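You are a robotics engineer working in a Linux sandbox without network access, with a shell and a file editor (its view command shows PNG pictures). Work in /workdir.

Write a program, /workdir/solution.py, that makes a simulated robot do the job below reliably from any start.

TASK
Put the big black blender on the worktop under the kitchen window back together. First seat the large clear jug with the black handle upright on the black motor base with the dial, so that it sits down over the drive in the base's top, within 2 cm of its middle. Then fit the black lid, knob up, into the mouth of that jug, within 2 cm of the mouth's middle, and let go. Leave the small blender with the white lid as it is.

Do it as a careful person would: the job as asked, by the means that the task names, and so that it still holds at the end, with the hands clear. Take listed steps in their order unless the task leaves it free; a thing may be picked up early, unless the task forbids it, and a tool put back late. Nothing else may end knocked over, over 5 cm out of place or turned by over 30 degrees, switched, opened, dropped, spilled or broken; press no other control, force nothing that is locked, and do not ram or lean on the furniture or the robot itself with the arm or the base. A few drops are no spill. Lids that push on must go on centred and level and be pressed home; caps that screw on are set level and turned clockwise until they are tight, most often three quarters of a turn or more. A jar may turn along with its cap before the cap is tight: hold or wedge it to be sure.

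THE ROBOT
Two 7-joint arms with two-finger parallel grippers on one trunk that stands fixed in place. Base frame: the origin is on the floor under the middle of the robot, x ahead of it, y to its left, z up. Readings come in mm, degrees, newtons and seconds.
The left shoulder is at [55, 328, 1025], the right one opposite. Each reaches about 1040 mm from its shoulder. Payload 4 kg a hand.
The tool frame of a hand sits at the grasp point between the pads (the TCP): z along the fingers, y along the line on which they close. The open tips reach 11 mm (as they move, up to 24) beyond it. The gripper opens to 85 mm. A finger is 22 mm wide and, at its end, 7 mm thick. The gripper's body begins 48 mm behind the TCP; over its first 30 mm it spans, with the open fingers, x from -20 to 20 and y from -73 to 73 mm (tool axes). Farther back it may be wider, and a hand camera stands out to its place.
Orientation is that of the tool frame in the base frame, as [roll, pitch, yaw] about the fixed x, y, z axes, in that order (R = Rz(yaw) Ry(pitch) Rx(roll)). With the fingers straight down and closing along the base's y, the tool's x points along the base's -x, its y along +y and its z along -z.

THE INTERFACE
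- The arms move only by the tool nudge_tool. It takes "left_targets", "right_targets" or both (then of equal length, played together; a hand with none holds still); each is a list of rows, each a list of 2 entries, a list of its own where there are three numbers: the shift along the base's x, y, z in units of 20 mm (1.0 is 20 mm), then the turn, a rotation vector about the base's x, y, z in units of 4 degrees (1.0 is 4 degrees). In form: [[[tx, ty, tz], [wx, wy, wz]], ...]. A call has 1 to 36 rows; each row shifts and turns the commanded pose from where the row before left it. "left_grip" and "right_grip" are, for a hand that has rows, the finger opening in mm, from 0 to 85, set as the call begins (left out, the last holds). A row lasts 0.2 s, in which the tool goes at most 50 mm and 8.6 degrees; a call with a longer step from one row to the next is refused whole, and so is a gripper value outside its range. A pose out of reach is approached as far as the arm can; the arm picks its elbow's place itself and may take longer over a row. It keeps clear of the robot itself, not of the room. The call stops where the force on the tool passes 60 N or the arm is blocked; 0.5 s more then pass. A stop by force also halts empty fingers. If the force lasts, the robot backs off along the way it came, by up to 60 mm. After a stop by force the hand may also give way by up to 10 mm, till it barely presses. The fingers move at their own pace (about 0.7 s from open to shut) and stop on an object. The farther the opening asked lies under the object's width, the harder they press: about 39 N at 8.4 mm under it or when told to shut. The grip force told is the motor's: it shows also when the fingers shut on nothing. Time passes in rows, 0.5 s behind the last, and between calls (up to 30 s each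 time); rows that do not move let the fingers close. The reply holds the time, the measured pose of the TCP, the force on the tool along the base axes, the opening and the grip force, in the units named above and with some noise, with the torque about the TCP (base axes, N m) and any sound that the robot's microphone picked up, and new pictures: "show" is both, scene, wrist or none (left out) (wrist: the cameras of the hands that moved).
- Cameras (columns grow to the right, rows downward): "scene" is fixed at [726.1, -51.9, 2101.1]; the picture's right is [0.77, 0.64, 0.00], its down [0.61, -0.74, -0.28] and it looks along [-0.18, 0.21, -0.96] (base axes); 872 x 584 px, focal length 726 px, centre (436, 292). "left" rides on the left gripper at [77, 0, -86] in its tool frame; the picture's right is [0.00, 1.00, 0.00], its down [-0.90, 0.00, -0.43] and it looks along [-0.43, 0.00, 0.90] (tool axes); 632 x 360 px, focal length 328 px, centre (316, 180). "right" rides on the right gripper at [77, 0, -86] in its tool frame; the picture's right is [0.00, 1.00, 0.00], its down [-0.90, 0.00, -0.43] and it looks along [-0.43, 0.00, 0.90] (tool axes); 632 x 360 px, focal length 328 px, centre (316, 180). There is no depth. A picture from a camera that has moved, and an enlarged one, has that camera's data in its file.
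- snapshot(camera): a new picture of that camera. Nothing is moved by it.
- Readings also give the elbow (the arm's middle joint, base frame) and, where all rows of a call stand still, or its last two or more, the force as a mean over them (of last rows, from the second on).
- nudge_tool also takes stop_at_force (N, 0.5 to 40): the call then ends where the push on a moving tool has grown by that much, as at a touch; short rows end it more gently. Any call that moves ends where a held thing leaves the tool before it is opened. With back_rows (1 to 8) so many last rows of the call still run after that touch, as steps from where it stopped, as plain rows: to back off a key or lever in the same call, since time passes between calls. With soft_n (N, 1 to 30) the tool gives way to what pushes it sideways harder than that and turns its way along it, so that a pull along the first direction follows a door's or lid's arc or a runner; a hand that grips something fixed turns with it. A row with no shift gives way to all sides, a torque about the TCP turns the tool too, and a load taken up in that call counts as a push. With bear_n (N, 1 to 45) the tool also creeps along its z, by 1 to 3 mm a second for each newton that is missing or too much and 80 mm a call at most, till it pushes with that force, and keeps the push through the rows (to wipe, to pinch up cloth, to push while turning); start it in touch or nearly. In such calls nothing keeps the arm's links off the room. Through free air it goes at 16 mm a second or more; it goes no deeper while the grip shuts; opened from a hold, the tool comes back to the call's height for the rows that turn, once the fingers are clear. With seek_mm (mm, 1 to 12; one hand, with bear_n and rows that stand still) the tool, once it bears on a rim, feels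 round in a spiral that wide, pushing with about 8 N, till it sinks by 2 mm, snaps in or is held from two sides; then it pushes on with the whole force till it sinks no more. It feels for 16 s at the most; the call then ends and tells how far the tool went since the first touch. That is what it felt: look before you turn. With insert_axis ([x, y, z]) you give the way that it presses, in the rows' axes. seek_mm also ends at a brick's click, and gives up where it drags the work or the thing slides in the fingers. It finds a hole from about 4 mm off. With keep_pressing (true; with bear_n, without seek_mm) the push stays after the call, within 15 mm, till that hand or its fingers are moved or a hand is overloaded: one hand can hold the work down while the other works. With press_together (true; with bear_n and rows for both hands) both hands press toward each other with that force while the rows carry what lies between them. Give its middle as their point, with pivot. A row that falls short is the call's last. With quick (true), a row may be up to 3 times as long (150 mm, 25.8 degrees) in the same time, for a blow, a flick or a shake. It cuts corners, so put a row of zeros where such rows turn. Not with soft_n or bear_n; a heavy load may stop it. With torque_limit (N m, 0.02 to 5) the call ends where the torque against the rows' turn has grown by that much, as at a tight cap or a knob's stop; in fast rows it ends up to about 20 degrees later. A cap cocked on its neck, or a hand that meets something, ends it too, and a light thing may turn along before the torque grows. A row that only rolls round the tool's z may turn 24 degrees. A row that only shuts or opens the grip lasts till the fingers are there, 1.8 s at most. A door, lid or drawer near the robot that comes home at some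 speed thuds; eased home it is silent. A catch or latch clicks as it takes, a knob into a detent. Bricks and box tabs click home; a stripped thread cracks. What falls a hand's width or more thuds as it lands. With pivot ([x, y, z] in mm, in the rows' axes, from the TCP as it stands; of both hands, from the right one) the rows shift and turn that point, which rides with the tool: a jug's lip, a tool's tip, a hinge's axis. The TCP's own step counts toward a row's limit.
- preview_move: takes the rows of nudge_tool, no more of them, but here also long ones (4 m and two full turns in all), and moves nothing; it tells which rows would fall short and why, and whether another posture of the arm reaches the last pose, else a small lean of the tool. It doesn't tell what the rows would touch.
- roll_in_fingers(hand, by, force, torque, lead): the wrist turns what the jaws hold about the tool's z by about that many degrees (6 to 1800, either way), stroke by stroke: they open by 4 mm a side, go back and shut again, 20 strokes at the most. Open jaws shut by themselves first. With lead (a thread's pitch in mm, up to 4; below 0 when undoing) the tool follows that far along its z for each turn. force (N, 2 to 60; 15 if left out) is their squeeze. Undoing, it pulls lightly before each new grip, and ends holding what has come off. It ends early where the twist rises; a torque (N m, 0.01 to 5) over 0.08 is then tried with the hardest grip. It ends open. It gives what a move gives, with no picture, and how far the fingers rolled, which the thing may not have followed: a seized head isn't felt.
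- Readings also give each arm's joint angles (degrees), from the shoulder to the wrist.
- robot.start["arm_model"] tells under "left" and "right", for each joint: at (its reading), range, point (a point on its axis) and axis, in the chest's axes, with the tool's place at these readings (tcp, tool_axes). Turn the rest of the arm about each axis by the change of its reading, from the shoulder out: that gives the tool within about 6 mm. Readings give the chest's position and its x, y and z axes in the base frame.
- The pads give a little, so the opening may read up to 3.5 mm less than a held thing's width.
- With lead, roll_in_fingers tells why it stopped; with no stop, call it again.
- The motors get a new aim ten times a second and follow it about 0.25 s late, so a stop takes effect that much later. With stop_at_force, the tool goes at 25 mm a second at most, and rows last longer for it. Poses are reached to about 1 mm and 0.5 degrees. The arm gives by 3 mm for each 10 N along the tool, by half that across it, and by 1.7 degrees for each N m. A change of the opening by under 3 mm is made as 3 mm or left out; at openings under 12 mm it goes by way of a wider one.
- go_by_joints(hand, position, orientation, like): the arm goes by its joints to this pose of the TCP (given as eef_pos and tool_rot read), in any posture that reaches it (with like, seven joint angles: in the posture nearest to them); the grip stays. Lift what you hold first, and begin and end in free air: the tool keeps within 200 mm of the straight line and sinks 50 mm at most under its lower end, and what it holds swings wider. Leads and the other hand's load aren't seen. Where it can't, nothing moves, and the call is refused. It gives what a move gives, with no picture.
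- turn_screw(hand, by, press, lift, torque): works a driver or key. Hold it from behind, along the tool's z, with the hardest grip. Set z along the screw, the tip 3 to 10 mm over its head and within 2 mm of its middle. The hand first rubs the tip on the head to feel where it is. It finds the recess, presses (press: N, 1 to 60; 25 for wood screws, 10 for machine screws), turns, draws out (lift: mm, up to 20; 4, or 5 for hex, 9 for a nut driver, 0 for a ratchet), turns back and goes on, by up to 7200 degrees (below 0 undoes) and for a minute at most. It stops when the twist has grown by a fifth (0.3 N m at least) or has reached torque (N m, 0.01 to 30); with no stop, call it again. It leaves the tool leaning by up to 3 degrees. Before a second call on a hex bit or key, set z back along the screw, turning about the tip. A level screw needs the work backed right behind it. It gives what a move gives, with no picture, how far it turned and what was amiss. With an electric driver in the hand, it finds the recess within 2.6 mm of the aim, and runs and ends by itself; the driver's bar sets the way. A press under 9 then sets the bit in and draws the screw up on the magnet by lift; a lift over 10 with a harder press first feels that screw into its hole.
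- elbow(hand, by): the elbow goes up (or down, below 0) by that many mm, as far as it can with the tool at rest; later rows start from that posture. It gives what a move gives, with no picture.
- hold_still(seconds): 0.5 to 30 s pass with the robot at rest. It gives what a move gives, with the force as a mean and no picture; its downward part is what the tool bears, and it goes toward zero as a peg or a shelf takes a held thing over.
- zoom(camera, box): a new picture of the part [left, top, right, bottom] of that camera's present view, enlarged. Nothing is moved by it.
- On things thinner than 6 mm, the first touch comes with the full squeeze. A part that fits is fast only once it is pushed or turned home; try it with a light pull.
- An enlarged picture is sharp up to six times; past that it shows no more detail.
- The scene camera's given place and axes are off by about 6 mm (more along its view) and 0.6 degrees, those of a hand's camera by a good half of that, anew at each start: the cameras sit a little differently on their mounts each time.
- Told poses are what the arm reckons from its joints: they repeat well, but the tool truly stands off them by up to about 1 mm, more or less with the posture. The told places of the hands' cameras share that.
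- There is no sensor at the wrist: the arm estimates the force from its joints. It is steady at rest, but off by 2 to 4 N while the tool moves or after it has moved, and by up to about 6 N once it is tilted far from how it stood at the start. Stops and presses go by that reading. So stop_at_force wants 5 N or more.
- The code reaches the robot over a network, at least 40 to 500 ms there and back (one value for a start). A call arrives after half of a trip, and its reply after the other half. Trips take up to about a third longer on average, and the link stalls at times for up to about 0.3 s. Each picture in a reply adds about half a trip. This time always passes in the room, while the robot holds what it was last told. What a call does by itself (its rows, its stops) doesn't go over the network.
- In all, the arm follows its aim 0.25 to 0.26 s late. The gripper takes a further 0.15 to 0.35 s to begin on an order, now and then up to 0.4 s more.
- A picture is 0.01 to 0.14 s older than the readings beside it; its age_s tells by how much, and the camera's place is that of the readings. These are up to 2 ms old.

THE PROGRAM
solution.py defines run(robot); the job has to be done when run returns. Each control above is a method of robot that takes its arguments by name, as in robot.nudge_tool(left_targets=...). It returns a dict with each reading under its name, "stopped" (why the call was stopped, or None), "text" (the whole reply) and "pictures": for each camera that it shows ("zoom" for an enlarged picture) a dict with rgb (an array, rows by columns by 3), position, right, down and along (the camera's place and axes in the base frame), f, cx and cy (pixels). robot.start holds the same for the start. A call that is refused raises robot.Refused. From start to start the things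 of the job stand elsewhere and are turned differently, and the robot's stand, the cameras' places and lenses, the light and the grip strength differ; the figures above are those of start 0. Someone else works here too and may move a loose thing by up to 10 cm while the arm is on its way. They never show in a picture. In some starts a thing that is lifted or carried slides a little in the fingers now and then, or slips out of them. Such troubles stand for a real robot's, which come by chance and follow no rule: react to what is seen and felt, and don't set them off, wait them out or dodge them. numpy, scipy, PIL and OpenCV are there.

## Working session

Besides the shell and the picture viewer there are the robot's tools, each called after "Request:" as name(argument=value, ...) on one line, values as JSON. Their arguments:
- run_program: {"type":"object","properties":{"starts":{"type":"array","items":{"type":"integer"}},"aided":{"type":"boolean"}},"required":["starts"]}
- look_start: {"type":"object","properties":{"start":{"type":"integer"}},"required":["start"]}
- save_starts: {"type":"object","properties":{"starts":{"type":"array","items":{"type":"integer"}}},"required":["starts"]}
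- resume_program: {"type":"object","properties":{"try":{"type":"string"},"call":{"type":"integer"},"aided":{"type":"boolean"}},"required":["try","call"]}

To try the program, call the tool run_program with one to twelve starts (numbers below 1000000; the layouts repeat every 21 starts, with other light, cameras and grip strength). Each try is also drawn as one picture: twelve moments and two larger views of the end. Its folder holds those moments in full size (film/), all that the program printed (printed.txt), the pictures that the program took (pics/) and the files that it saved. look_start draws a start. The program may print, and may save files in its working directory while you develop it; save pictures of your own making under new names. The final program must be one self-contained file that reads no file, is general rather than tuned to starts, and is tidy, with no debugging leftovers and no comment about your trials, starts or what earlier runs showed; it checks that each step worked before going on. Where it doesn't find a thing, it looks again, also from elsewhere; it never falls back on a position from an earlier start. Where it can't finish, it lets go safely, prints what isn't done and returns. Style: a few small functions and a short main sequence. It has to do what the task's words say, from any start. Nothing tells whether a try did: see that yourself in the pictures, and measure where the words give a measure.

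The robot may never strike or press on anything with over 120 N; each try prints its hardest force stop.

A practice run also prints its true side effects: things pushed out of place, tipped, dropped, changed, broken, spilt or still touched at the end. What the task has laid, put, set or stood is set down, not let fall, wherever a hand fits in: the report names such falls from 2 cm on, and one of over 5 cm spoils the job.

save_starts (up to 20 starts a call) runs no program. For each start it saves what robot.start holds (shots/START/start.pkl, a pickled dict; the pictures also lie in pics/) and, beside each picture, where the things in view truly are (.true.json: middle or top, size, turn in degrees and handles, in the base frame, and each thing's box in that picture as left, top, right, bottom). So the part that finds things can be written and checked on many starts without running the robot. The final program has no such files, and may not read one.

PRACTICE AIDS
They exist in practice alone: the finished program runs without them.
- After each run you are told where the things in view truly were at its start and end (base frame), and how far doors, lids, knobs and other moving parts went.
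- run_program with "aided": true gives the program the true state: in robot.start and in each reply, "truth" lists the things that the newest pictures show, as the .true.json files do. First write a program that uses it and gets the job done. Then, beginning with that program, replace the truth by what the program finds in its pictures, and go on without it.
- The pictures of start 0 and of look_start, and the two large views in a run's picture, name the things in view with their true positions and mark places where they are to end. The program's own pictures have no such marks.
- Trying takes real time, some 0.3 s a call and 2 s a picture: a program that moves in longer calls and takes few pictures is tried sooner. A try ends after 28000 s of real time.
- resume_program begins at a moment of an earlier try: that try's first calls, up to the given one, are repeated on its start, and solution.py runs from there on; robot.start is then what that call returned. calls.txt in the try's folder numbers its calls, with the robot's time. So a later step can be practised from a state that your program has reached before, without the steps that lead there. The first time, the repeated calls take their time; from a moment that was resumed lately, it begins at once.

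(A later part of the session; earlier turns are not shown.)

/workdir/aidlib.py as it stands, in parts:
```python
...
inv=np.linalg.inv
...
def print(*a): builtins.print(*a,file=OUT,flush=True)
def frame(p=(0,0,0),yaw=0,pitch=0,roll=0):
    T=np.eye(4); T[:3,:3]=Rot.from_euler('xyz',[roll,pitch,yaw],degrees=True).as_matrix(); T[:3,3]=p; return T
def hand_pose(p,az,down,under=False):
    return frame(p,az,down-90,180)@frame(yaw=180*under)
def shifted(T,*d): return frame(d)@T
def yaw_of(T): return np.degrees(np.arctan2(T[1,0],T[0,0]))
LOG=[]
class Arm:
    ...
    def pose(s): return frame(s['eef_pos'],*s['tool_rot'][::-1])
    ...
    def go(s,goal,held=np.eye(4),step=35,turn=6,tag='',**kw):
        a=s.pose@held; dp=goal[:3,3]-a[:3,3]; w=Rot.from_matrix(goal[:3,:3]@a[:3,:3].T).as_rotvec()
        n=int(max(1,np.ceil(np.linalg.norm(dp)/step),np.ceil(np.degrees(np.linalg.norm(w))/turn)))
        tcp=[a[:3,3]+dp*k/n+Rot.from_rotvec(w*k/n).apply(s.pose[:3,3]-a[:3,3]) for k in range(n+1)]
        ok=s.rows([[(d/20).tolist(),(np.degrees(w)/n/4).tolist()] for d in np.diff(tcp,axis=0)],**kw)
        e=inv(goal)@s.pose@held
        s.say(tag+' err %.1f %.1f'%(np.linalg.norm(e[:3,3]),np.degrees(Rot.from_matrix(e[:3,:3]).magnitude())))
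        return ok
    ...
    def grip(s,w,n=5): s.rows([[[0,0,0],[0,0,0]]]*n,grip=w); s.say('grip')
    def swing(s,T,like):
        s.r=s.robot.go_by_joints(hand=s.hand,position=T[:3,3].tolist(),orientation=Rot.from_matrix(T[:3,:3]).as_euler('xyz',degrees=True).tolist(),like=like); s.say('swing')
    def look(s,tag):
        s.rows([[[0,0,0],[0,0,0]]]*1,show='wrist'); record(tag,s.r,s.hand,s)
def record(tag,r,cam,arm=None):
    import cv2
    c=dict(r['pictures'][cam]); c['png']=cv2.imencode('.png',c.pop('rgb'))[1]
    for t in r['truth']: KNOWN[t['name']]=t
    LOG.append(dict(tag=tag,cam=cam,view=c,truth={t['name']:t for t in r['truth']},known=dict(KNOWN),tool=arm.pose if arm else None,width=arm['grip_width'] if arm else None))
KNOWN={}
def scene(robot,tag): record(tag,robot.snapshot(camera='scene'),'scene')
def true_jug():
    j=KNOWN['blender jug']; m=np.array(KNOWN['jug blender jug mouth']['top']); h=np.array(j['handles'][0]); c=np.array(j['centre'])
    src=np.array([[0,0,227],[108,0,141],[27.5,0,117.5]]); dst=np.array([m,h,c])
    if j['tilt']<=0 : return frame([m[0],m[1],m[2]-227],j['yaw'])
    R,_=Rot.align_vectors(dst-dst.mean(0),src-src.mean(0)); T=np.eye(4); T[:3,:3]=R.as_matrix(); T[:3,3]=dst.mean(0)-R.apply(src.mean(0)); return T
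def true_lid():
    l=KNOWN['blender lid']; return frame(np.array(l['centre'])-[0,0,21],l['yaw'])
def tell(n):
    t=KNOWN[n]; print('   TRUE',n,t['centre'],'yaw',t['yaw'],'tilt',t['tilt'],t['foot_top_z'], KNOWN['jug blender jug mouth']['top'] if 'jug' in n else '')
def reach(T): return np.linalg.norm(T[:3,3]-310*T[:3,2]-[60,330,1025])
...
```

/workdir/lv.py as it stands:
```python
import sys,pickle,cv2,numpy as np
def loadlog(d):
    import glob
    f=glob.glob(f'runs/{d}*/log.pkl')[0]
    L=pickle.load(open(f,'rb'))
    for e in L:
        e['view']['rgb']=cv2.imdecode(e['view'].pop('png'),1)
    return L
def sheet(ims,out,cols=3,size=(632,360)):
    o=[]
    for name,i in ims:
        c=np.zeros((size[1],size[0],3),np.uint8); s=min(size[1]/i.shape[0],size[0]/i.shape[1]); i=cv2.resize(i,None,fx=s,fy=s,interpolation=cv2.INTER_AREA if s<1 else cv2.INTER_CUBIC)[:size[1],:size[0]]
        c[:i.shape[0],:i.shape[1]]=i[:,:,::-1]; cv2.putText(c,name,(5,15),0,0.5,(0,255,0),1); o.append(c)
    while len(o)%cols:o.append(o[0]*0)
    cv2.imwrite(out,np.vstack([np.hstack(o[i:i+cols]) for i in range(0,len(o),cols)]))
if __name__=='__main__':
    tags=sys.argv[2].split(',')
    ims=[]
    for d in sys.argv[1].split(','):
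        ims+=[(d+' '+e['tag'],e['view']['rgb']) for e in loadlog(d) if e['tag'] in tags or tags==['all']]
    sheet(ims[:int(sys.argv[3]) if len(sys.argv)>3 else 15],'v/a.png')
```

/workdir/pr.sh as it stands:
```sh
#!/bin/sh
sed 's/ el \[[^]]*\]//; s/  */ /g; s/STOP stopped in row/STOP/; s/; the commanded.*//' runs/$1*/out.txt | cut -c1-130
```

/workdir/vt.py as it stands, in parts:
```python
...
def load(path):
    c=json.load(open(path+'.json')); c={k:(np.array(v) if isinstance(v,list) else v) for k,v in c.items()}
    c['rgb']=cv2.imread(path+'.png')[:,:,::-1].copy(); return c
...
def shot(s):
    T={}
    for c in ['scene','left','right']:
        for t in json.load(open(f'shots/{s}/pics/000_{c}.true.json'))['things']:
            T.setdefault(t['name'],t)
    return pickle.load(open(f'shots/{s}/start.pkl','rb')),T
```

View /workdir/v/a.png

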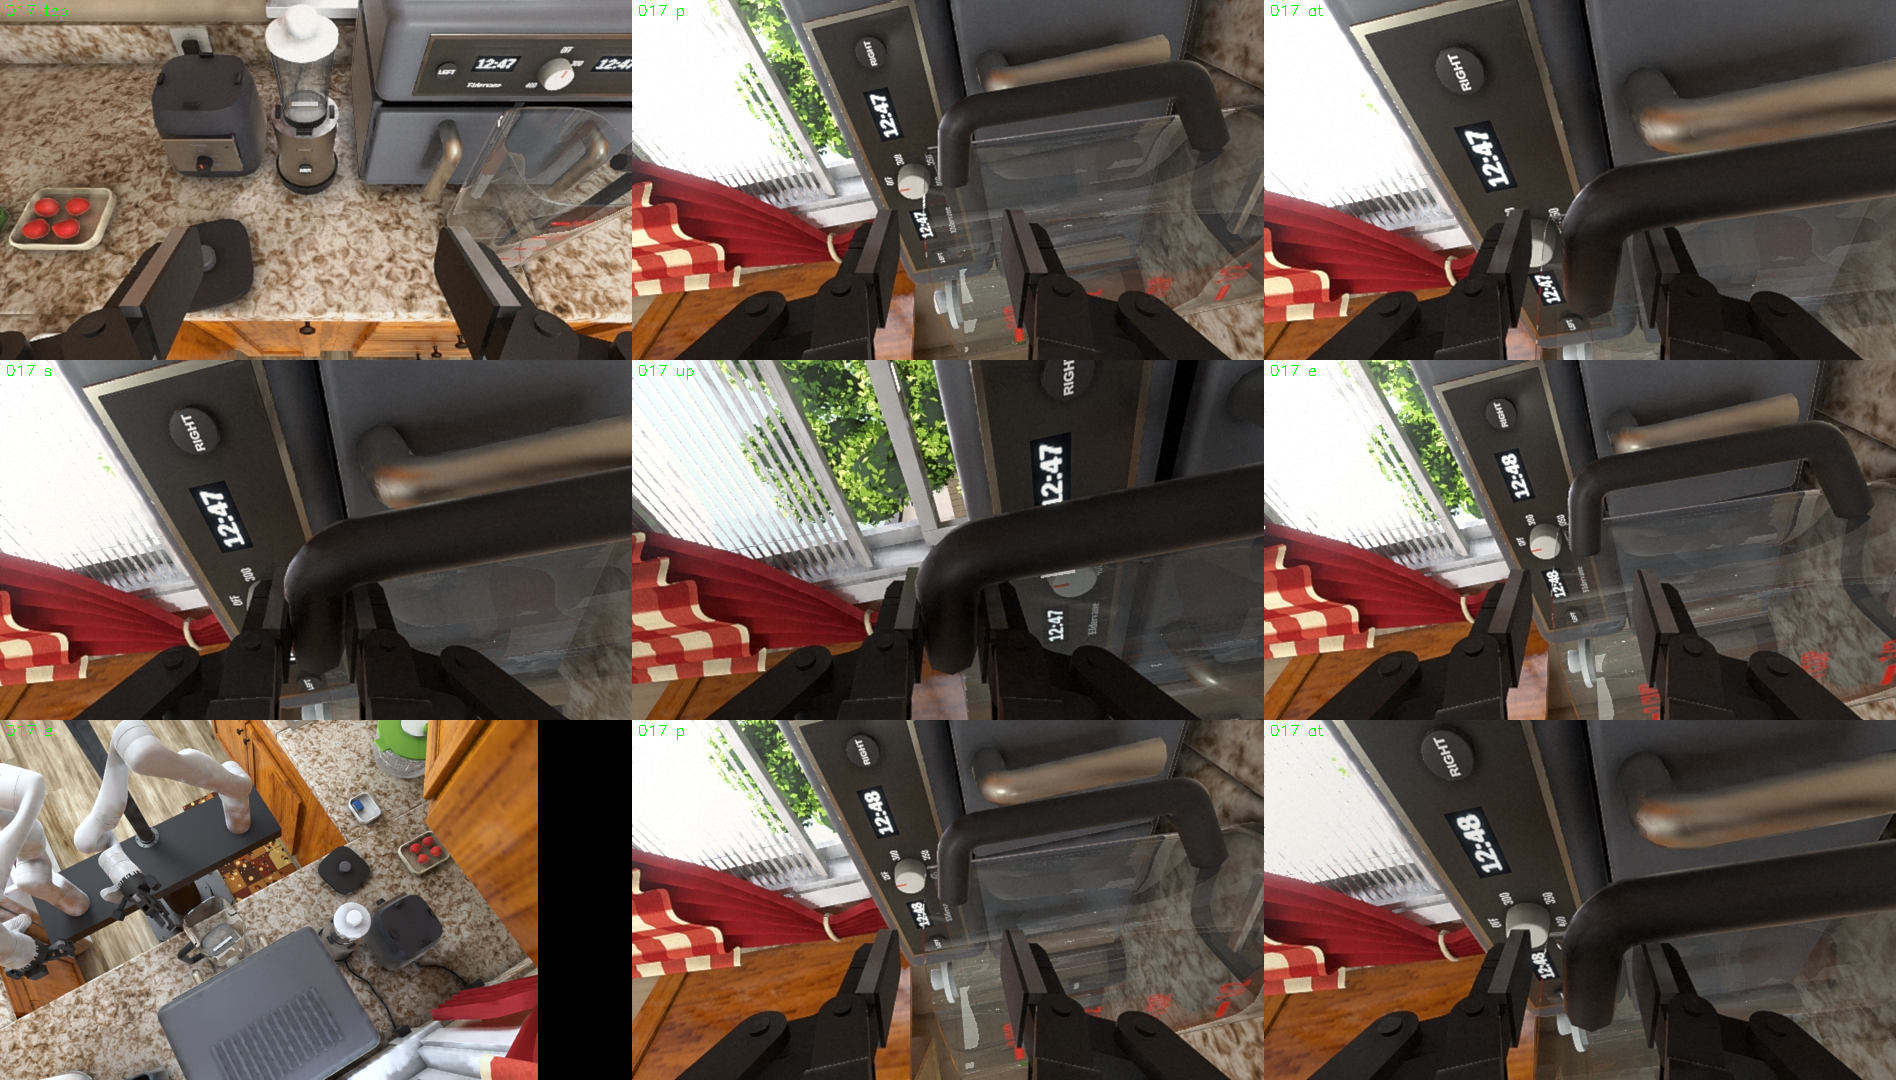

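```bash
cd /workdir && cat > t2.py <<'E'
import numpy as np
from vt import shot
from aidlib import frame,hand_pose
import builtins
np.set_printoptions(precision=0,suppress=True,linewidth=200)
for s in range(21):
    st,T=shot(s)
    j=T['blender jug']; m=T['jug blender jug mouth']['top']; b=T['jug blender base']['top']; l=T['blender lid']
    J=frame([m[0],m[1],925],j['yaw'])
    o=[]
    for d in (0,15,30):
        G=J@hand_pose([85,0,215.5],98,d)
        for back in (0,70):
            w=G[:3,3]-(310+back)*G[:3,2]; o.append('%4.0f'%np.linalg.norm(w-[60,330,1025]))
        if d==0: w0=G[:3,3]-310*G[:3,2]
    builtins.print(s,'base',np.array(b[:2]),'jug',np.array(m[:2]),'yaw',j['yaw'],'lid',np.array(l['centre'][:2]),l['yaw'],'wrist',w0,' '.join(o))
E
python3 t2.py; python3 -c "
import pickle
s=pickle.load(open('shots/0/start.pkl','rb')); print(s['arm_model']['left'])"
```

```text
0 base [780. 425.] jug [513. 101.] yaw -90.0 lid [529. 376.] -122.0 wrist [ 206.  -27. 1140.]  403  392  435  432  481  489
1 base [780. 475.] jug [564. 275.] yaw -90.0 lid [591. 467.] -6.0 wrist [ 257.  147. 1140.]  293  259  338  319  402  399
2 base [680. 425.] jug [436. 298.] yaw -90.0 lid [450. 488.] 89.0 wrist [ 129.  170. 1140.]  209  205  264  272  330  350
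3 base [780. 425.] jug [507.  98.] yaw -90.0 lid [506. 408.] -89.0 wrist [ 200.  -30. 1140.]  403  394  435  434  481  490
4 base [830. 425.] jug [544.  20.] yaw -90.0 lid [584. 303.] 13.0 wrist [ 237. -108. 1140.]  486  475  514  509  555  559
5 base [830. 425.] jug [548. -78.] yaw -90.0 lid [566. 333.] -68.0 wrist [ 241. -206. 1140.]  578  569  601  598  635  640
6 base [830. 425.] jug [567. -62.] yaw -90.0 lid [566. 214.] -118.0 wrist [ 260. -190. 1140.]  569  558  593  588  629  632
7 base [680. 425.] jug [454. 159.] yaw -90.0 lid [473. 445.] 68.0 wrist [ 147.   31. 1140.]  332  330  369  375  419  435
8 base [730. 425.] jug [488. -47.] yaw -90.0 lid [492. 445.] 118.0 wrist [ 181. -175. 1140.]  532  530  556  560  591  601
9 base [730. 475.] jug [476.  69.] yaw -90.0 lid [545. 466.] -96.0 wrist [ 169.  -59. 1140.]  420  417  450  454  493  505
10 base [730. 425.] jug [516. 175.] yaw -90.0 lid [508. 449.] 128.0 wrist [ 209.   47. 1140.]  340  325  378  373  432  438
11 base [730. 525.] jug [517.  58.] yaw -90.0 lid [472. 504.] -166.0 wrist [ 210.  -70. 1140.]  443  433  472  470  515  522
12 base [780. 425.] jug [509. 190.] yaw -90.0 lid [536. 425.] -172.0 wrist [ 202.   62. 1140.]  325  310  364  360  419  426
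13 base [780. 425.] jug [546. 152.] yaw -90.0 lid [545. 467.] -36.0 wrist [ 239.   24. 1140.]  373  354  409  399  460  463
14 base [730. 425.] jug [474. -76.] yaw -90.0 lid [481. 346.] 51.0 wrist [ 167. -204. 1140.]  557  557  580  585  612  624
15 base [830. 425.] jug [553. -34.] yaw -90.0 lid [596. 420.] 110.0 wrist [ 246. -162. 1140.]  539  528  564  559  601  605
16 base [780. 425.] jug [546. -78.] yaw -90.0 lid [605. 440.] 92.0 wrist [ 239. -206. 1140.]  577  569  600  597  635  640
17 base [830. 425.] jug [561.  -8.] yaw -90.0 lid [597. 366.] 69.0 wrist [ 254. -136. 1140.]  518  505  544  538  583  586
18 base [730. 425.] jug [470. -36.] yaw -90.0 lid [500. 286.] -169.0 wrist [ 163. -164. 1140.]  518  518  542  548  577  589
19 base [780. 475.] jug [568. 324.] yaw -90.0 lid [563. 526.] 99.0 wrist [ 261.  196. 1140.]  268  227  317  295  385  381
20 base [730. 425.] jug [474. 123.] yaw -90.0 lid [505. 480.] 77.0 wrist [ 167.   -5. 1140.]  370  366  404  407  451  464
{'at': [-108.09, -18.67, -79.4, 89.76, -18.43, 93.57, -151.94], 'range': [[-175.0, 175.0], [-126.0, 126.0], [-175.0, 175.0], [2.0, 145.0], [-175.0, 175.0], [-117.0, 117.0], [-175.0, 175.0]], 'point': [[60.0, 330.0, -128.4], [54.9, 328.3, 0.0], [69.7, 262.3, 199.3], [93.6, 193.0, 396.6], [280.1, 285.6, 407.7], [373.5, 335.2, 414.3], [373.7, 334.9, 246.9]], 'axis': [[0.0, 0.0, -1.0], [-0.9506, -0.3104, 0.0], [0.0994, -0.3044, 0.9474], [-0.464, 0.8281, 0.3147], [0.8807, 0.4696, 0.0628], [-0.4704, 0.8824, -0.0009], [0.0009, -0.0005, -1.0]], 'slides': [False, False, False, False, False, False, False], 'tcp': [373.9, 334.9, 104.8], 'tool_axes': [[-1.0, 0.0, -0.0009], [0.0, 1.0, -0.0005], [0.0009, -0.0005, -1.0]]}
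```

```bash
cd /workdir && python3 lv.py 014_start2,014_start19 top,hover,hoverzoom,down,seat1,seat2,lidabove 15
```

```text
(no output)
```

View /workdir/v/a.png

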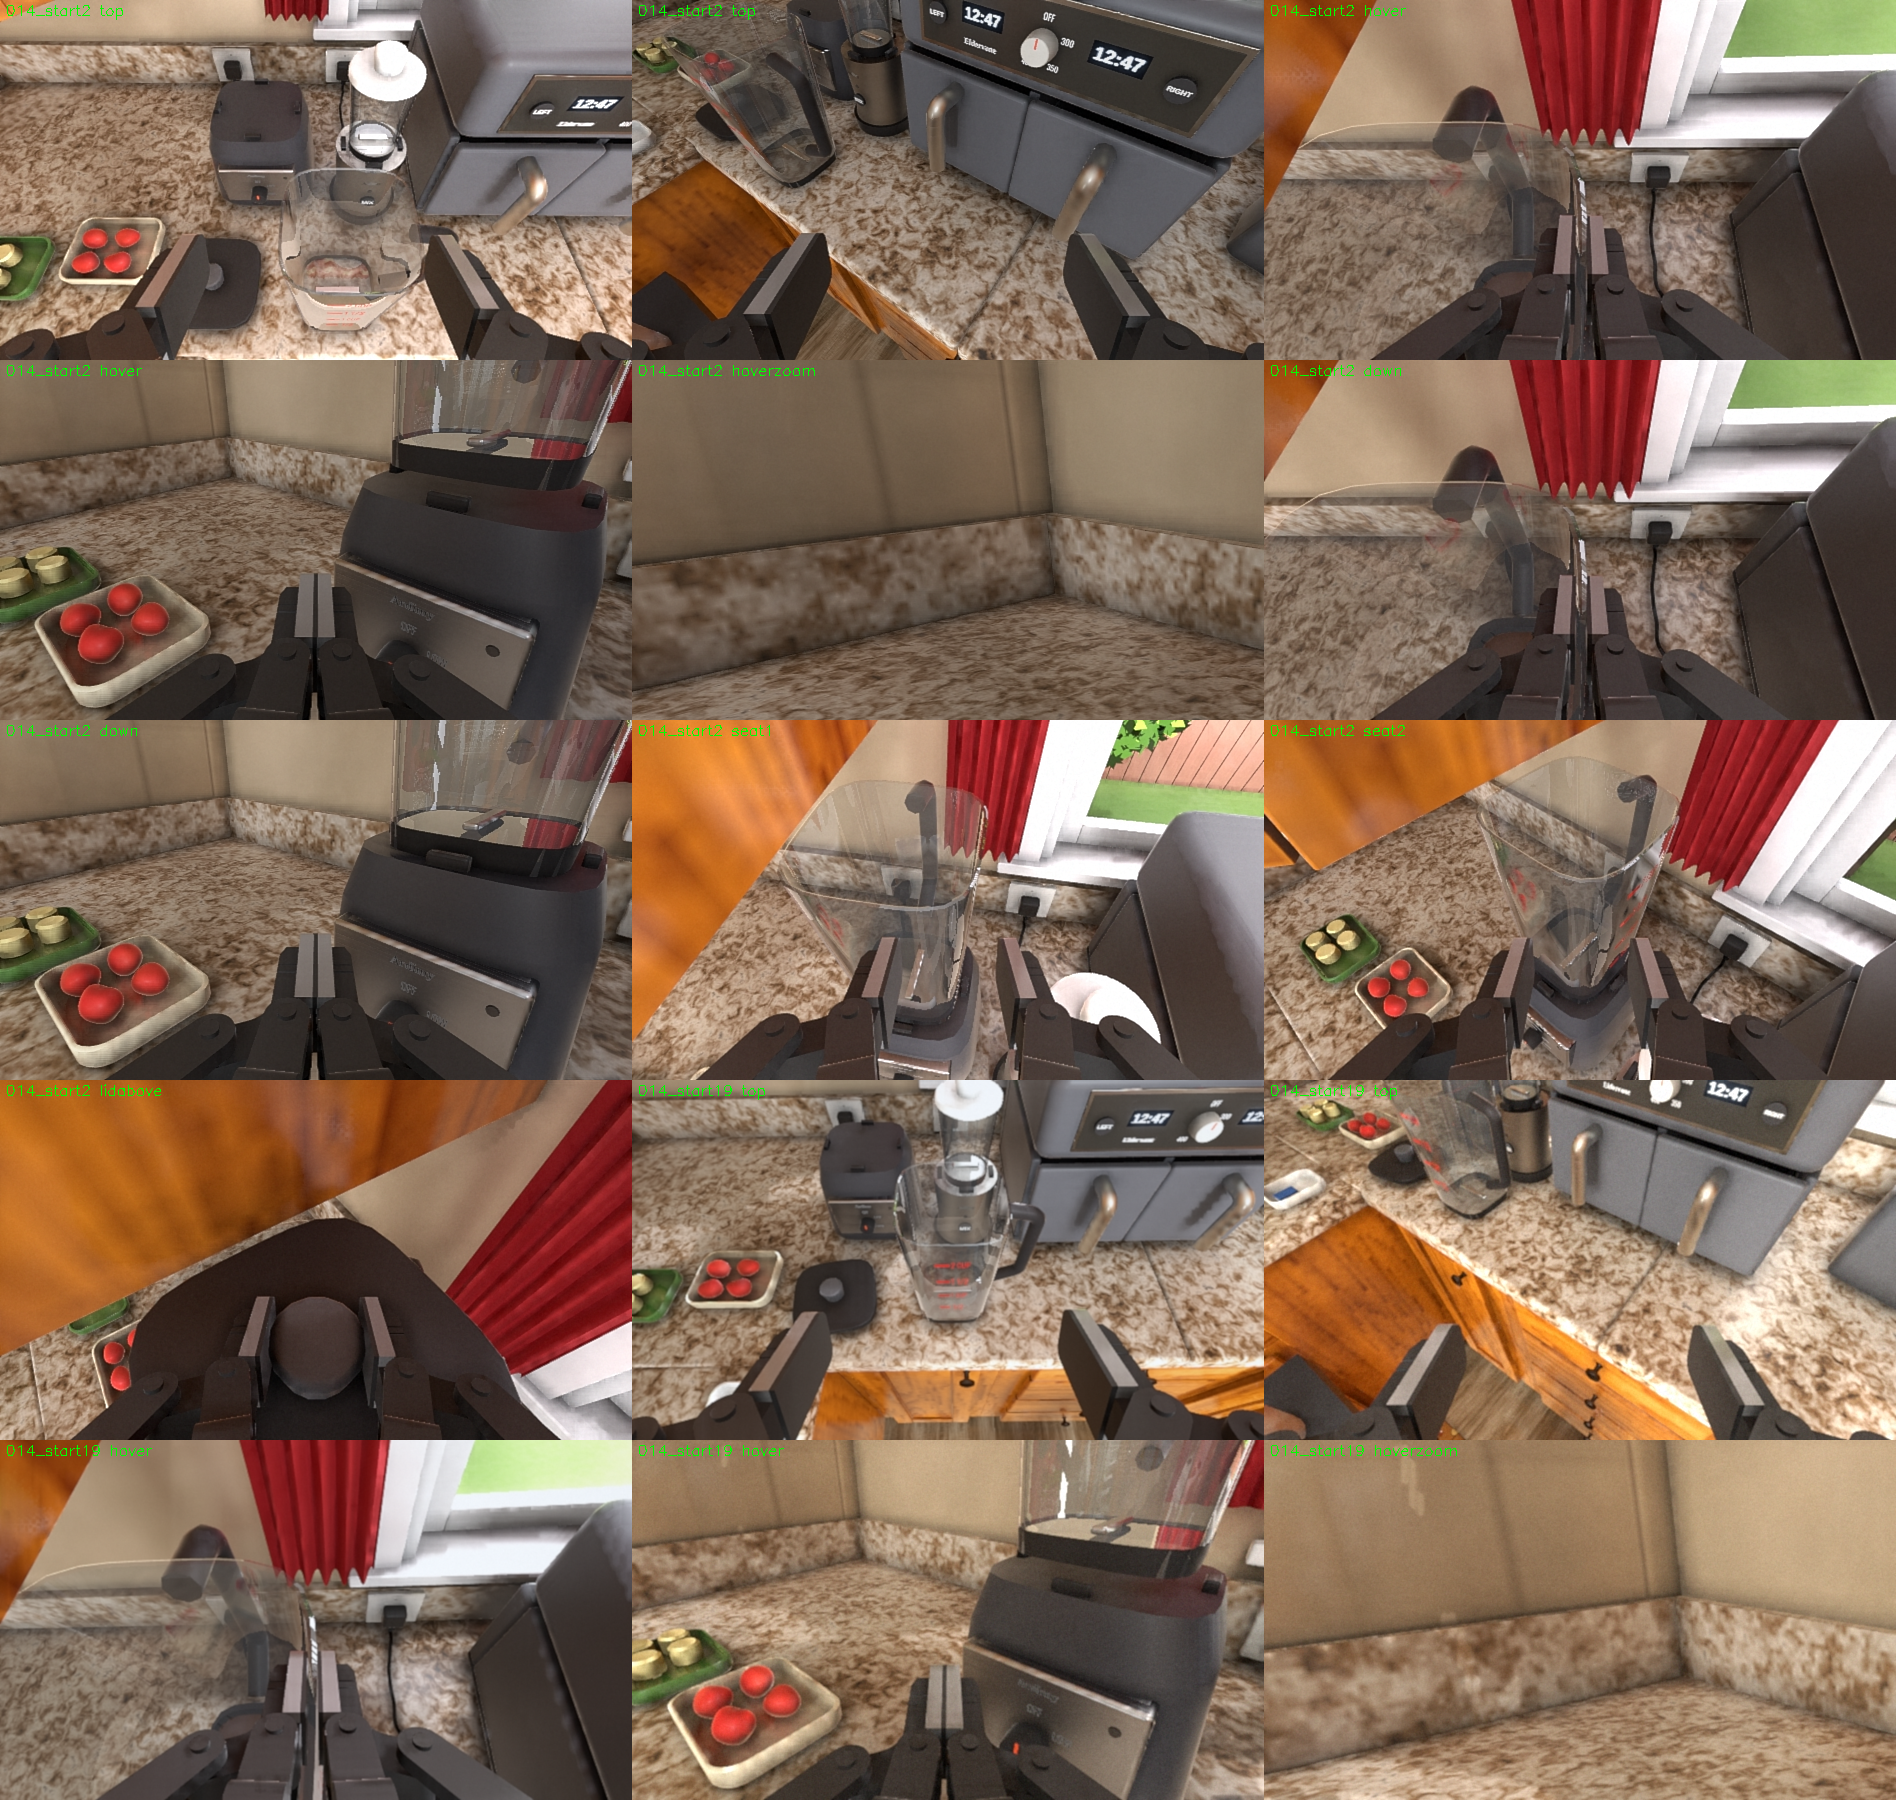

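```bash
cd /workdir && cat > aid3.py <<'E'
def run(robot):
    try: job(robot)
    finally: pickle.dump(LOG,open('log.pkl','wb'))
CAM=frame([77,0,-86])
def eye(p,az,down): return hand_pose(p,az,down)@inv(CAM)
def both(robot,tag,L,R):
    r=robot.nudge_tool(left_targets=[[[0,0,0],[0,0,0]]],right_targets=[[[0,0,0],[0,0,0]]],show='wrist'); L.r=R.r=r
    record(tag,r,'left',L); record(tag,r,'right',R)
def zoom(robot,A,tag,P,half,cam=None):
    import cv2
    cam=cam or A.hand
    e=[e for e in LOG if e['cam']==cam and 'zoom' not in e['tag']][-1]; c=e['view']; d=np.array(P)-c['position']; z=d@c['along']
    u,v=c['cx']+c['f']*(d@c['right'])/z,c['cy']+c['f']*(d@c['down'])/z; w=half*c['f']/z
    r=robot.zoom(camera=cam,box=[int(max(0,u-w)),int(max(0,v-w*.6)),int(min(2*c['cx'],u+w)),int(min(2*c['cy'],v+w*.6))]); c=dict(r['pictures']['zoom'])
    c['png']=cv2.imencode('.png',c.pop('rgb'))[1]; LOG.append(dict(e,tag=tag,view=c))
def plan_lid(lid,seat):
    best=[]
    for down in (20,25,30,35,40):
        for az in range(32,60,4):
            for k in range(4):
                pick=(az+yaw_of(lid)-yaw_of(seat)+90*k+180)%360-180
                G=lambda p,a: frame(p,a)@hand_pose([-4,0,38+(down-20)*.15],0,down)
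                a,b=G(lid[:3,3],pick),G(seat[:3,3]+[0,0,240],az)
                m=min(722-reach(b),(reach(a)-262)/2,70-pick,pick+40,30)
                best.append((m-abs(pick-az)/20-abs(az-40)/5-abs(down-30)/5,down,az,pick,a,b))
    return max(best,key=lambda b:b[0])
def inhand(L,T): 
    h=inv(L.pose)@T; d=inv(REF[0])@h; print('   HELD',Rot.from_matrix(d[:3,:3]).as_euler('xyz',degrees=True),(d@[85,0,215,1])[:3]-[85,0,215]); return h
REF=[np.eye(4)]
PARK=hand_pose([280,-480,1280],0,25)
def bar(down): return frame([85.5,0,215.6],pitch=10.3)@frame(roll=-down)@frame(yaw=8)@frame(roll=-90)@frame([0,0,-2])
def back(T,d): return T@frame([0,0,-d])
def job(robot):
    L,R=Arm(robot,'left'),Arm(robot,'right')
    for c in ('scene','left','right'): record('start',robot.start,c)
    for A in (L,R):
        T=A.pose; T[0,3]=270; T[2,3]=1200; A.go(T)
    scene(robot,'survey')
    L.swing(hand_pose([330,330,1330],0,30),[0,-20,0,110,0,40,0])
    R.swing(hand_pose([300,-120,1250],35,25),[0,0,0,100,0,50,0]); both(robot,'top',L,R)
    base=frame(KNOWN['jug blender base']['top'])
    R.go(PARK)
    for k in range(4):
        jug=true_jug(); tell('blender jug')
        down=next(d for d in range(0,40,4) if min(reach(jug@bar(d)),reach(back(jug@bar(d),40)))>268); G=bar(down); print('down',down)
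        L.go(shifted(back(jug@bar(down+20),130),0,0,40),grip=44,tag='far'); L.look('jugfar')
        if np.linalg.norm(true_jug()[:3,3]-jug[:3,3])>4: print('MOVED'); continue
        L.go(back(jug@bar(down+8),90),tag='pre'); L.look('jugpre')
        if np.linalg.norm(true_jug()[:3,3]-jug[:3,3])>4: print('MOVED PRE'); continue
        L.go(back(jug@G,40),tag='near'); L.look('jugnear')
        if np.linalg.norm(true_jug()[:3,3]-jug[:3,3])>4: print('MOVED NEAR'); continue
        L.go(jug@G,step=8,stop_at_force=6,tag='at'); L.look('jugat'); tell('blender jug')
        if np.linalg.norm(true_jug()[:3,3]-jug[:3,3])>6: print('MOVED LATE'); L.go(back(L.pose,60)); continue
        L.grip(0); L.look('jugshut'); held=REF[0]=inv(L.pose)@true_jug(); tell('blender jug')
        L.go(shifted(L.pose,0,0,20),step=7,tag='lift'); L.look('juglifted')
        if L['grip_width']<10: print('LOST'); scene(robot,'lost'); return
        inhand(L,true_jug())
        break
    y=base[1,3]-40; lane=base[0,3]-240
    for tag,goal in [('up',frame([jug[0,3],jug[1,3],1110],yaw_of(jug))),('lane',frame([lane,y,1190],-90)),('high',frame([base[0,3]+10,y,1190],-90))]:
        L.go(goal,held,step=25,turn=5,tag=tag); L.look('jug'+tag)
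        if L['grip_width']<10: print('LOST CARRY'); scene(robot,'lost'); return
        held=inhand(L,true_jug())
    R.go(hand_pose([330,50,1150],35,10),grip=0)
    R.go(eye(base[:3,3]+[-240,-90,75],30,-5),tag='observe'); both(robot,'high',L,R)
    L.go(frame(base[:3,3]+[10,-40,35],-90),held,step=12,stop_at_force=8); both(robot,'beside',L,R); held=inhand(L,true_jug())
    L.go(frame(base[:3,3]+[0,-35,16],-90),held,step=8)
    L.go(frame(base[:3,3]+[0,0,16],-90),held,step=8,stop_at_force=6,tag='hover'); both(robot,'hover',L,R); zoom(robot,R,'hoverzoom',base[:3,3]+[0,0,10],110); held=inhand(L,true_jug())
    scene(robot,'hover'); zoom(robot,R,'scenezoom',L.pose[:3,3]-[100,0,0],300,'scene')
    L.go(frame(base[:3,3]+[0,0,12],-90),held,step=5)
    L.go(shifted(L.pose,0,0,-20),step=3,stop_at_force=6,tag='down'); both(robot,'down',L,R); tell('blender jug')
    L.grip(44); L.go(back(L.pose,50),step=10); both(robot,'free',L,R); zoom(robot,R,'freezoom',base[:3,3]+[0,0,10],110); tell('blender jug')
    R.go(hand_pose([330,50,1150],35,10)); R.go(PARK)
    seat=true_jug()
    L.go(shifted(back(L.pose,50),0,0,40),grip=60); L.look('seat0')
    L.go(hand_pose(seat[:3,3]+[-150,-110,290],40,25)); L.look('seat1')
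    L.go(hand_pose([lane-70,base[1,3]-60,1280],20,35)); L.look('top2')
    for k in range(8):
        lid=true_lid(); m,down,az,pick,a,b=plan_lid(lid,seat); print('plan',np.array([m,down,az,pick,reach(a),reach(b)])); tell('blender lid')
        if k==0: L.go(shifted(a,0,0,200),tag='over',grip=60); L.look('lidover')
        L.go(shifted(a@frame([0,0,-40]),0,0,70),tag='pre',grip=60); L.look('lidpre')
        if np.linalg.norm(true_lid()[:3,3]-lid[:3,3])>4: print('MOVED'); continue
        L.go(shifted(a,0,0,25),step=20); L.look('lidnear')
        L.go(a,step=6,stop_at_force=6,tag='at'); L.look('lidat')
        if np.linalg.norm(true_lid()[:3,3]-lid[:3,3])>4: print('MOVED LATE'); continue
        L.grip(0); held=inv(L.pose)@true_lid()
        L.go(shifted(L.pose,0,0,30),step=10); L.look('lidlifted'); tell('blender lid')
        if L['grip_width']>10: L.go(shifted(L.pose,0,0,200),step=25,tag='up')
        if L['grip_width']>10: break
        print('LOST'); scene(robot,'lost')
    goal=b@held; goal=frame(seat[:3,3]+[0,0,227],yaw_of(goal))
    L.go(shifted(goal,-250,-45,25),held,step=25,tag='high'); L.look('lidhigh'); tell('blender lid')
    if L['grip_width']<10: print('LOST CARRY'); scene(robot,'lost'); return
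    L.go(shifted(goal,-130,-40,25),held,step=20); L.look('lidfront')
    L.go(shifted(goal,0,-36,25),held,step=20,tag='above'); L.look('lidabove'); tell('blender lid')
    insert(robot,L,goal,held)
def insert(robot,L,goal,held,off=(0,0,0)):
    lean=lambda *d: frame(goal[:3,3]+d+[off[0],off[1],0],roll=-5)@frame(yaw=yaw_of(goal)+off[2])
    L.go(lean(0,-34,11),held,step=4,turn=1); L.look('lidlow')
    L.go(lean(0,0,9),held,step=4,turn=1); L.look('lidmid'); tell('blender lid'); tell('blender jug')
    L.go(shifted(goal,off[0],off[1],3)@frame(yaw=off[2]),held,step=2,turn=1)
    L.go(shifted(L.pose,0,0,-12),step=2,stop_at_force=7,tag='press'); L.look('lidseated'); tell('blender lid')
    L.grip(48); L.go(L.pose@frame([0,0,-60]),step=15); L.look('lidfree'); L.go(shifted(L.pose,-80,-60,0)); L.look('lidback'); tell('blender lid'); tell('blender jug')
    scene(robot,'end')
E
cat aidlib.py aid3.py > solution.py
```

```text
(no output)
```

Request:
run_program(starts=[2,14], aided=true)

```text
start 2: the program ran to its end; ended at 170 s after 82 calls; force stops 0; side effects: none; picture: runs/018_start2/film.png
truly, at the start (base frame, mm): blender jug middle [436.0, 271.0, 1043.0], turned -90.0 degrees; jug blender base top [680.0, 425.0, 1080.0], turned -90.0 degrees; blender lid middle [450.0, 488.0, 946.0], turned 89.0 degrees; jug blender jug mouth top [436.0, 298.0, 1152.0], turned -90.0 degrees; jug blender paddle middle [436.0, 298.0, 943.0], turned to 0.0 degrees (shut 0.0, open 360.0); dishwasher tablet middle [251.0, 572.0, 937.0], turned 1.0 degrees; dishwasher tablet dish middle [268.0, 586.0, 935.0], turned 0.0 degrees; jug blender speed dial middle [578.0, 425.0, 985.0], turned to 0.0 degrees (shut 0.0, open 120.0); strawberry middle [476.0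, 644.0, 944.0], turned -88.0 degrees; strawberry middle [517.0, 643.0, 944.0], turned -93.0 degrees; blender cup middle [610.0, 250.0, 1138.0], turned -90.0 degrees; strawberry dish middle [500.0, 660.0, 936.0], turned -90.0 degrees; cup lid middle [610.0, 250.0, 1213.0], turned -90.0 degrees; strawberry middle [476.0, 695.0, 944.0], turned -89.0 degrees; personal blender middle [610.0, 250.0, 1004.0], turned -90.0 degrees; air fryer heat dial middle [557.0, -45.0, 1189.0], turned to 0.0 degrees (shut 0.0, open 210.0)
truly, at the end (base frame, mm): blender jug middle [680.0, 398.0, 1198.0], turned -90.0 degrees; blender lid middle [681.0, 426.0, 1328.0], turned 90.0 degrees; jug blender jug mouth top [680.0, 426.0, 1307.0], turned -90.0 degrees; cup lid middle [610.0, 250.0, 1213.0], turned -90.0 degrees; blender cup middle [610.0, 250.0, 1138.0], turned -90.0 degrees; jug blender paddle middle [680.0, 426.0, 1098.0], turned to -0.0 degrees (shut 0.0, open 360.0); personal blender middle [610.0, 250.0, 1004.0], turned -90.0 degrees; jug blender speed dial middle [578.0, 425.0, 985.0], turned to 0.0 degrees (shut 0.0, open 120.0); jug blender middle [680.0, 425.0, 1006.0], turned -90.0 degrees; air fryer heat dial middle [557.0, -45.0, 1189.0], turned to 0.0 degrees (shut 0.0, open 210.0); paper towel roll middle [620.0, -600.0, 1073.0], turned -90.0 degrees; air fryer right start button middle [564.0, -170.0, 1189.0], slid to -0.0 (shut 0.0, open 2.0)
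truly, parts that move: jug blender paddle turns from 0 (shut) to 360 (open) degrees: 0 at the start, 0 to 0 on the way, -0 at the end; jug blender speed dial turns from 0 (shut) to 120 (open) degrees: 0 at the start, 0 to 0 on the way, 0 at the end; air fryer heat dial turns from 0 (shut) to 210 (open) degrees: 0 at the start, 0 to 0 on the way, 0 at the end; air fryer right basket slides from 0 (shut) to 200 (open) mm: 0 at the start, 0 to 0 on the way, 0 at the end; salad spinner crank turns from 0 (shut) to 360 (open) degrees: -0 at the start, -0 to -0 on the way, -0 at the end; air fryer right start button slides from 0 (shut) to 2 (open) mm: -0 at the start, -0 to -0 on the way, -0 at the end; air fryer left start button slides from 0 (shut) to 2 (open) mm: -0 at the start, -0 to -0 on the way, -0 at the end; personal blender paddle turns from 0 (shut) to 360 (open) degrees: 0 at the start, 0 to 0 on the way, 0 at the end

start 14: the program ran to its end; ended at 179 s after 82 calls; force stops 0; side effects: none; picture: runs/018_start14/film.png
truly, at the start (base frame, mm): blender jug middle [474.0, -103.0, 1043.0], turned -90.0 degrees; jug blender base top [730.0, 425.0, 1080.0], turned -90.0 degrees; blender lid middle [481.0, 346.0, 946.0], turned 51.0 degrees; jug blender jug mouth top [474.0, -76.0, 1152.0], turned -90.0 degrees; blender cup middle [660.0, 250.0, 1138.0], turned -90.0 degrees; personal blender paddle middle [660.0, 250.0, 1093.0], turned to 0.0 degrees (shut 0.0, open 360.0); personal blender mix button middle [608.0, 250.0, 1000.0], slid to -0.0 (shut 0.0, open 2.0); cup lid middle [660.0, 250.0, 1213.0], turned -90.0 degrees; jug blender speed dial middle [628.0, 425.0, 985.0], turned to 0.0 degrees (shut 0.0, open 120.0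); personal blender middle [660.0, 250.0, 1004.0], turned -90.0 degrees; jug blender middle [730.0, 425.0, 1006.0], turned -90.0 degrees; air fryer left start button middle [614.0, 80.0, 1189.0], slid to -0.0 (shut 0.0, open 2.0); air fryer right start button middle [614.0, -170.0, 1189.0], slid to -0.0 (shut 0.0, open 2.0); jug blender paddle middle [474.0, -76.0, 943.0], turned to 0.0 degrees (shut 0.0, open 360.0); dishwasher tablet middle [301.0, 572.0, 937.0], turned 1.0 degrees; strawberry middle [567.0, 643.0, 944.0], turned -93.0 degrees
truly, at the end (base frame, mm): blender jug middle [726.0, 401.0, 1198.0], turned -92.0 degrees; jug blender base top [730.0, 425.0, 1080.0], turned -90.0 degrees; blender lid middle [732.0, 422.0, 1333.0], turned 1.0 degrees; jug blender jug mouth top [727.0, 429.0, 1307.0], turned -92.0 degrees; cup lid middle [660.0, 250.0, 1213.0], turned -90.0 degrees; blender cup middle [660.0, 250.0, 1138.0], turned -90.0 degrees; personal blender paddle middle [660.0, 250.0, 1093.0], turned to 0.0 degrees (shut 0.0, open 360.0); air fryer left start button middle [614.0, 80.0, 1189.0], slid to -0.0 (shut 0.0, open 2.0); jug blender paddle middle [727.0, 429.0, 1098.0], turned to -0.1 degrees (shut 0.0, open 360.0); personal blender mix button middle [608.0, 250.0, 1000.0], slid to -0.0 (shut 0.0, open 2.0); personal blender middle [660.0, 250.0, 1004.0], turned -90.0 degrees; jug blender speed dial middle [628.0, 425.0, 985.0], turned to 0.0 degrees (shut 0.0, open 120.0); jug blender middle [730.0, 425.0, 1006.0], turned -90.0 degrees; air fryer heat dial middle [607.0, -45.0, 1189.0], turned to 0.0 degrees (shut 0.0, open 210.0)
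truly, parts that move: personal blender paddle turns from 0 (shut) to 360 (open) degrees: 0 at the start, 0 to 0 on the way, 0 at the end; personal blender mix button slides from 0 (shut) to 2 (open) mm: -0 at the start, -0 to -0 on the way, -0 at the end; jug blender speed dial turns from 0 (shut) to 120 (open) degrees: 0 at the start, 0 to 0 on the way, 0 at the end; air fryer left start button slides from 0 (shut) to 2 (open) mm: -0 at the start, -0 to -0 on the way, -0 at the end; air fryer right start button slides from 0 (shut) to 2 (open) mm: -0 at the start, -0 to -0 on the way, -0 at the end; jug blender paddle turns from 0 (shut) to 360 (open) degrees: 0 at the start, -0.1 to 0 on the way, -0.1 at the end; air fryer heat dial turns from 0 (shut) to 210 (open) degrees: 0 at the start, 0 to 0 on the way, 0 at the end; air fryer right basket slides from 0 (shut) to 200 (open) mm: 0 at the start, 0 to 0 on the way, 0 at the end
```

```bash
cd /workdir && sh pr.sh 018_start14
```

```text
 3.2 l err 0.9 0.3 [ 269. 336. 1200.] q [ 103 25 146 91 -15 109 -140] F [-1.0, -1.2, 0.6] w 85.3
 4.9 r err 0.7 0.3 [ 270. -336. 1200.] q [ 86 -29 41 91 20 111 139] F [-0.6, -1.0, -0.4] w 85.3
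 14.6 l swing [ 330. 330. 1330.] q [ 0 -41 0 104 0 57 0] F [-1.0, -3.0, -1.2] w 85.3
 23.4 r swing [ 300. -120. 1250.] q [ 38 -40 -7 123 10 33 -16] F [-1.9, -1.1, -2.6] w 85.3
 28.6 r err 1.4 0.4 [ 281. -480. 1279.] q [ 29 -61 21 113 28 59 -5] F [-0.4, -0.9, -2.1] w 85.3
 TRUE blender jug [474.0, -103.0, 1043.0] yaw -90.0 tilt 0 [925.0, 1160.0] [474.0, -76.0, 1152.0]
down 0
 36.0 l far err 0.9 0.3 [ 350. -187. 1222.] q [90 39 2 56 70 99 5] F [1.5, -3.4, 0.4] w 44.0
 38.8 l pre err 0.5 0.4 [ 384. -176. 1151.] q [ 91 42 5 77 78 90 -18] F [1.1, -1.2, -0.4] w 44.0
 41.3 l near err 1.0 0.2 [ 433. -167. 1139.] q [ 88 45 9 84 87 87 -27] F [0.5, -2.4, -0.7] w 44.0
 45.0 l at err 0.6 0.2 [ 472. -162. 1140.] q [ 84 45 10 83 89 83 -27] F [-0.4, -1.6, 0.0] w 44.0
 TRUE blender jug [474.0, -103.0, 1043.0] yaw -90.0 tilt 0 [925.0, 1160.0] [474.0, -76.0, 1152.0]
 48.6 l grip [ 471. -161. 1140.] q [ 84 45 10 83 89 83 -27] F [-0.7, -1.0, 0.9] w 20.0
 TRUE blender jug [474.0, -106.0, 1045.0] yaw -90.0 tilt 2 [925.0, 1165.0] [474.0, -76.0, 1154.0]
 51.4 l lift err 1.0 0.9 [ 472. -162. 1160.] q [ 84 43 10 82 88 83 -25] F [-1.3, -1.2, -6.4] w 19.6
 HELD [ 0.3 -2.2 -0.7] [-0.8 -0.8 0.3]
 55.0 l up err 1.6 0.6 [ 470. -160. 1321.] q [84 33 10 70 88 82 -1] F [-0.6, -2.7, -8.1] w 19.6
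 HELD [ 2.5 -2.3 -0.6] [ 1.6 -8.9 -0.6]
 61.1 l lane err 2.4 0.2 [ 496. 303. 1401.] q [ 74 -28 22 116 100 62 16] F [0.8, -3.6, -5.3] w 23.7
 HELD [ 4.8 -5.8 -9. ] [ 0.5 -23.1 0.1]
 65.3 l high err 0.7 0.2 [ 759. 304. 1399.] q [56 19 58 82 81 14 12] F [2.6, -3.6, -7.5] w 20.0
 HELD [ 7.4 -6. -6.9] [ -1.2 -25.9 0.2]
 71.3 r err 1.0 0.3 [ 330. 50. 1151.] q [-27 -38 -72 138 4 -22 -40] F [-1.4, -2.2, -0.9] w 0.0
 79.2 r observe err 1.3 0.4 [ 569. 382. 1086.] q [ -98 -63 -140 68 -58 -34 15] F [-1.4, -1.6, -2.5] w 0.0
 85.3 l err 1.4 0.3 [ 762. 303. 1324.] q [ 54 20 56 92 115 13 -24] F [-1.3, -2.6, -4.2] w 20.0
 HELD [ 7.6 -6. -7.1] [ -0.9 -26.3 0.8]
 88.2 l err 0.6 0.1 [ 752. 308. 1303.] q [ 51 18 50 96 124 18 -31] F [-0.2, -2.5, -4.8] w 20.0
 90.4 l hover err 0.9 0.0 [ 752. 342. 1304.] q [ 43 16 44 97 133 18 -37] F [1.7, -2.0, -6.2] w 20.0
 HELD [ 8.1 -5.7 -6.9] [ -0.9 -25.9 0.8]
 94.8 l err 1.2 0.3 [ 752. 342. 1298.] q [ 41 16 42 98 135 18 -39] F [1.7, -2.5, -6.3] w 20.0
STOP 7 (left hand): the force on the tool changed by as much as was asked
 97.0 l down err 9.2 0.2 [ 751. 343. 1288.] q [ 40 16 40 99 137 19 -41] F [1.6, -2.1, -1.4] w 20.0
 TRUE blender jug [730.0, 398.0, 1198.0] yaw -90.0 tilt 0 [1080.0, 1316.0] [730.0, 425.0, 1308.0]
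100.6 l grip [ 751. 342. 1288.] q [ 39 16 40 99 138 20 -41] F [2.2, -3.9, 1.4] w 43.5
102.4 l err 0.6 0.1 [ 702. 330. 1292.] q [ 48 9 42 106 129 25 -30] F [1.0, -2.6, 0.3] w 43.5
 TRUE blender jug [728.0, 401.0, 1198.0] yaw -91.0 tilt 0 [1080.0, 1315.0] [729.0, 429.0, 1307.0]
107.7 r err 1.4 0.3 [ 329. 49. 1150.] q [ -58 -2 -136 139 -56 -52 31] F [-2.6, -1.5, -1.8] w 0.0
114.7 r err 1.5 0.5 [ 280. -479. 1279.] q [ 6 -52 30 113 -3 53 28] F [-0.7, -1.2, -0.9] w 0.0
116.0 l err 0.5 0.1 [ 654. 319. 1336.] q [ 60 -1 45 106 109 31 -4] F [1.7, -0.7, -0.5] w 60.8
122.1 l err 1.2 0.0 [ 578. 318. 1369.] q [ 66 7 41 74 55 74 -69] F [3.9, -2.6, -0.7] w 60.8
125.6 l err 0.8 0.2 [ 419. 365. 1280.] q [ 75 -30 20 106 63 85 -71] F [1.9, -2.5, 0.0] w 60.8
plan [-18.2 30. 32. 84. 477.5 658.4]
 TRUE blender lid [481.0, 346.0, 946.0] yaw 51.0 tilt 0 [925.0, 967.0] 
129.9 l over err 1.4 0.2 [ 481. 342. 1163.] q [ 56 26 36 85 43 93 -110] F [3.7, -4.2, -0.7] w 60.8
132.8 l pre err 0.8 0.3 [ 477. 307. 1055.] q [ 57 34 33 92 38 85 -122] F [3.4, -1.9, 1.4] w 60.8
135.7 l err 0.9 0.2 [481. 342. 989.] q [ 54 39 33 100 38 73 -128] F [3.9, -3.6, 1.3] w 60.8
138.7 l at err 0.9 0.1 [481. 343. 964.] q [ 54 41 32 101 38 70 -130] F [4.2, -4.0, 3.1] w 60.8
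142.4 l grip [481. 343. 965.] q [ 54 41 32 101 38 70 -130] F [4.1, -4.2, 3.0] w 36.4
143.8 l err 0.3 0.1 [481. 343. 995.] q [ 54 38 33 100 38 74 -127] F [4.6, -4.5, -1.6] w 36.4
 TRUE blender lid [481.0, 347.0, 976.0] yaw 51.0 tilt 0 [954.0, 997.0] 
147.5 l up err 1.1 0.0 [ 480. 343. 1195.] q [ 56 24 36 80 44 97 -106] F [5.8, -2.9, -1.8] w 36.0
150.2 l high err 1.2 0.4 [ 477. 382. 1371.] q [ 69 -16 27 87 64 84 -66] F [1.9, -2.9, -1.2] w 36.0
 TRUE blender lid [480.0, 383.0, 1351.0] yaw 2.0 tilt 3 [1325.0, 1377.0] 
153.5 l err 0.2 0.4 [ 596. 387. 1372.] q [ 62 2 50 74 42 63 -50] F [1.8, -2.6, -1.2] w 36.0
157.0 l above err 0.3 0.3 [ 726. 391. 1372.] q [ 35 24 49 50 9 59 -31] F [0.1, -1.5, -1.2] w 36.0
 TRUE blender lid [729.0, 391.0, 1351.0] yaw 2.0 tilt 3 [1325.0, 1376.0] 
160.3 l err 0.7 0.2 [ 726. 397. 1358.] q [ 32 23 47 51 5 59 -31] F [-0.6, -2.5, -1.9] w 36.0
164.2 l err 1.3 0.2 [ 727. 430. 1356.] q [ 28 22 46 52 3 57 -28] F [3.6, -3.4, -1.0] w 36.0
 TRUE blender lid [729.0, 428.0, 1336.0] yaw 2.0 tilt 8 [1304.0, 1367.0] 
 TRUE blender jug [726.0, 405.0, 1201.0] yaw -92.0 tilt 2 [1079.0, 1323.0] [725.0, 437.0, 1309.0]
167.4 l err 5.7 0.8 [ 728. 424. 1354.] q [ 32 22 48 56 8 53 -29] F [5.8, -4.6, 5.5] w 36.0
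STOP 5 (left hand): the force on the tool changed by as much as was asked
169.2 l press err 11.8 0.4 [ 728. 424. 1354.] q [ 33 22 48 57 9 52 -29] F [3.3, -3.1, 0.8] w 36.0
 TRUE blender lid [730.0, 424.0, 1334.0] yaw 1.0 tilt 5 [1305.0, 1362.0] 
172.7 l grip [ 728. 424. 1354.] q [ 33 22 48 57 9 52 -29] F [2.5, -1.0, -0.3] w 47.6
174.5 l err 1.4 0.0 [ 682. 398. 1382.] q [ 42 16 51 59 17 57 -33] F [3.5, -2.0, -0.3] w 47.6
177.3 l err 0.9 0.2 [ 603. 338. 1384.] q [ 67 5 52 70 41 65 -52] F [1.8, -2.3, -0.4] w 47.6
 TRUE blender lid [732.0, 422.0, 1333.0] yaw 1.0 tilt 5 [1303.0, 1363.0] 
 TRUE blender jug [726.0, 401.0, 1198.0] yaw -92.0 tilt 0 [1080.0, 1315.0] [727.0, 429.0, 1307.0]
```

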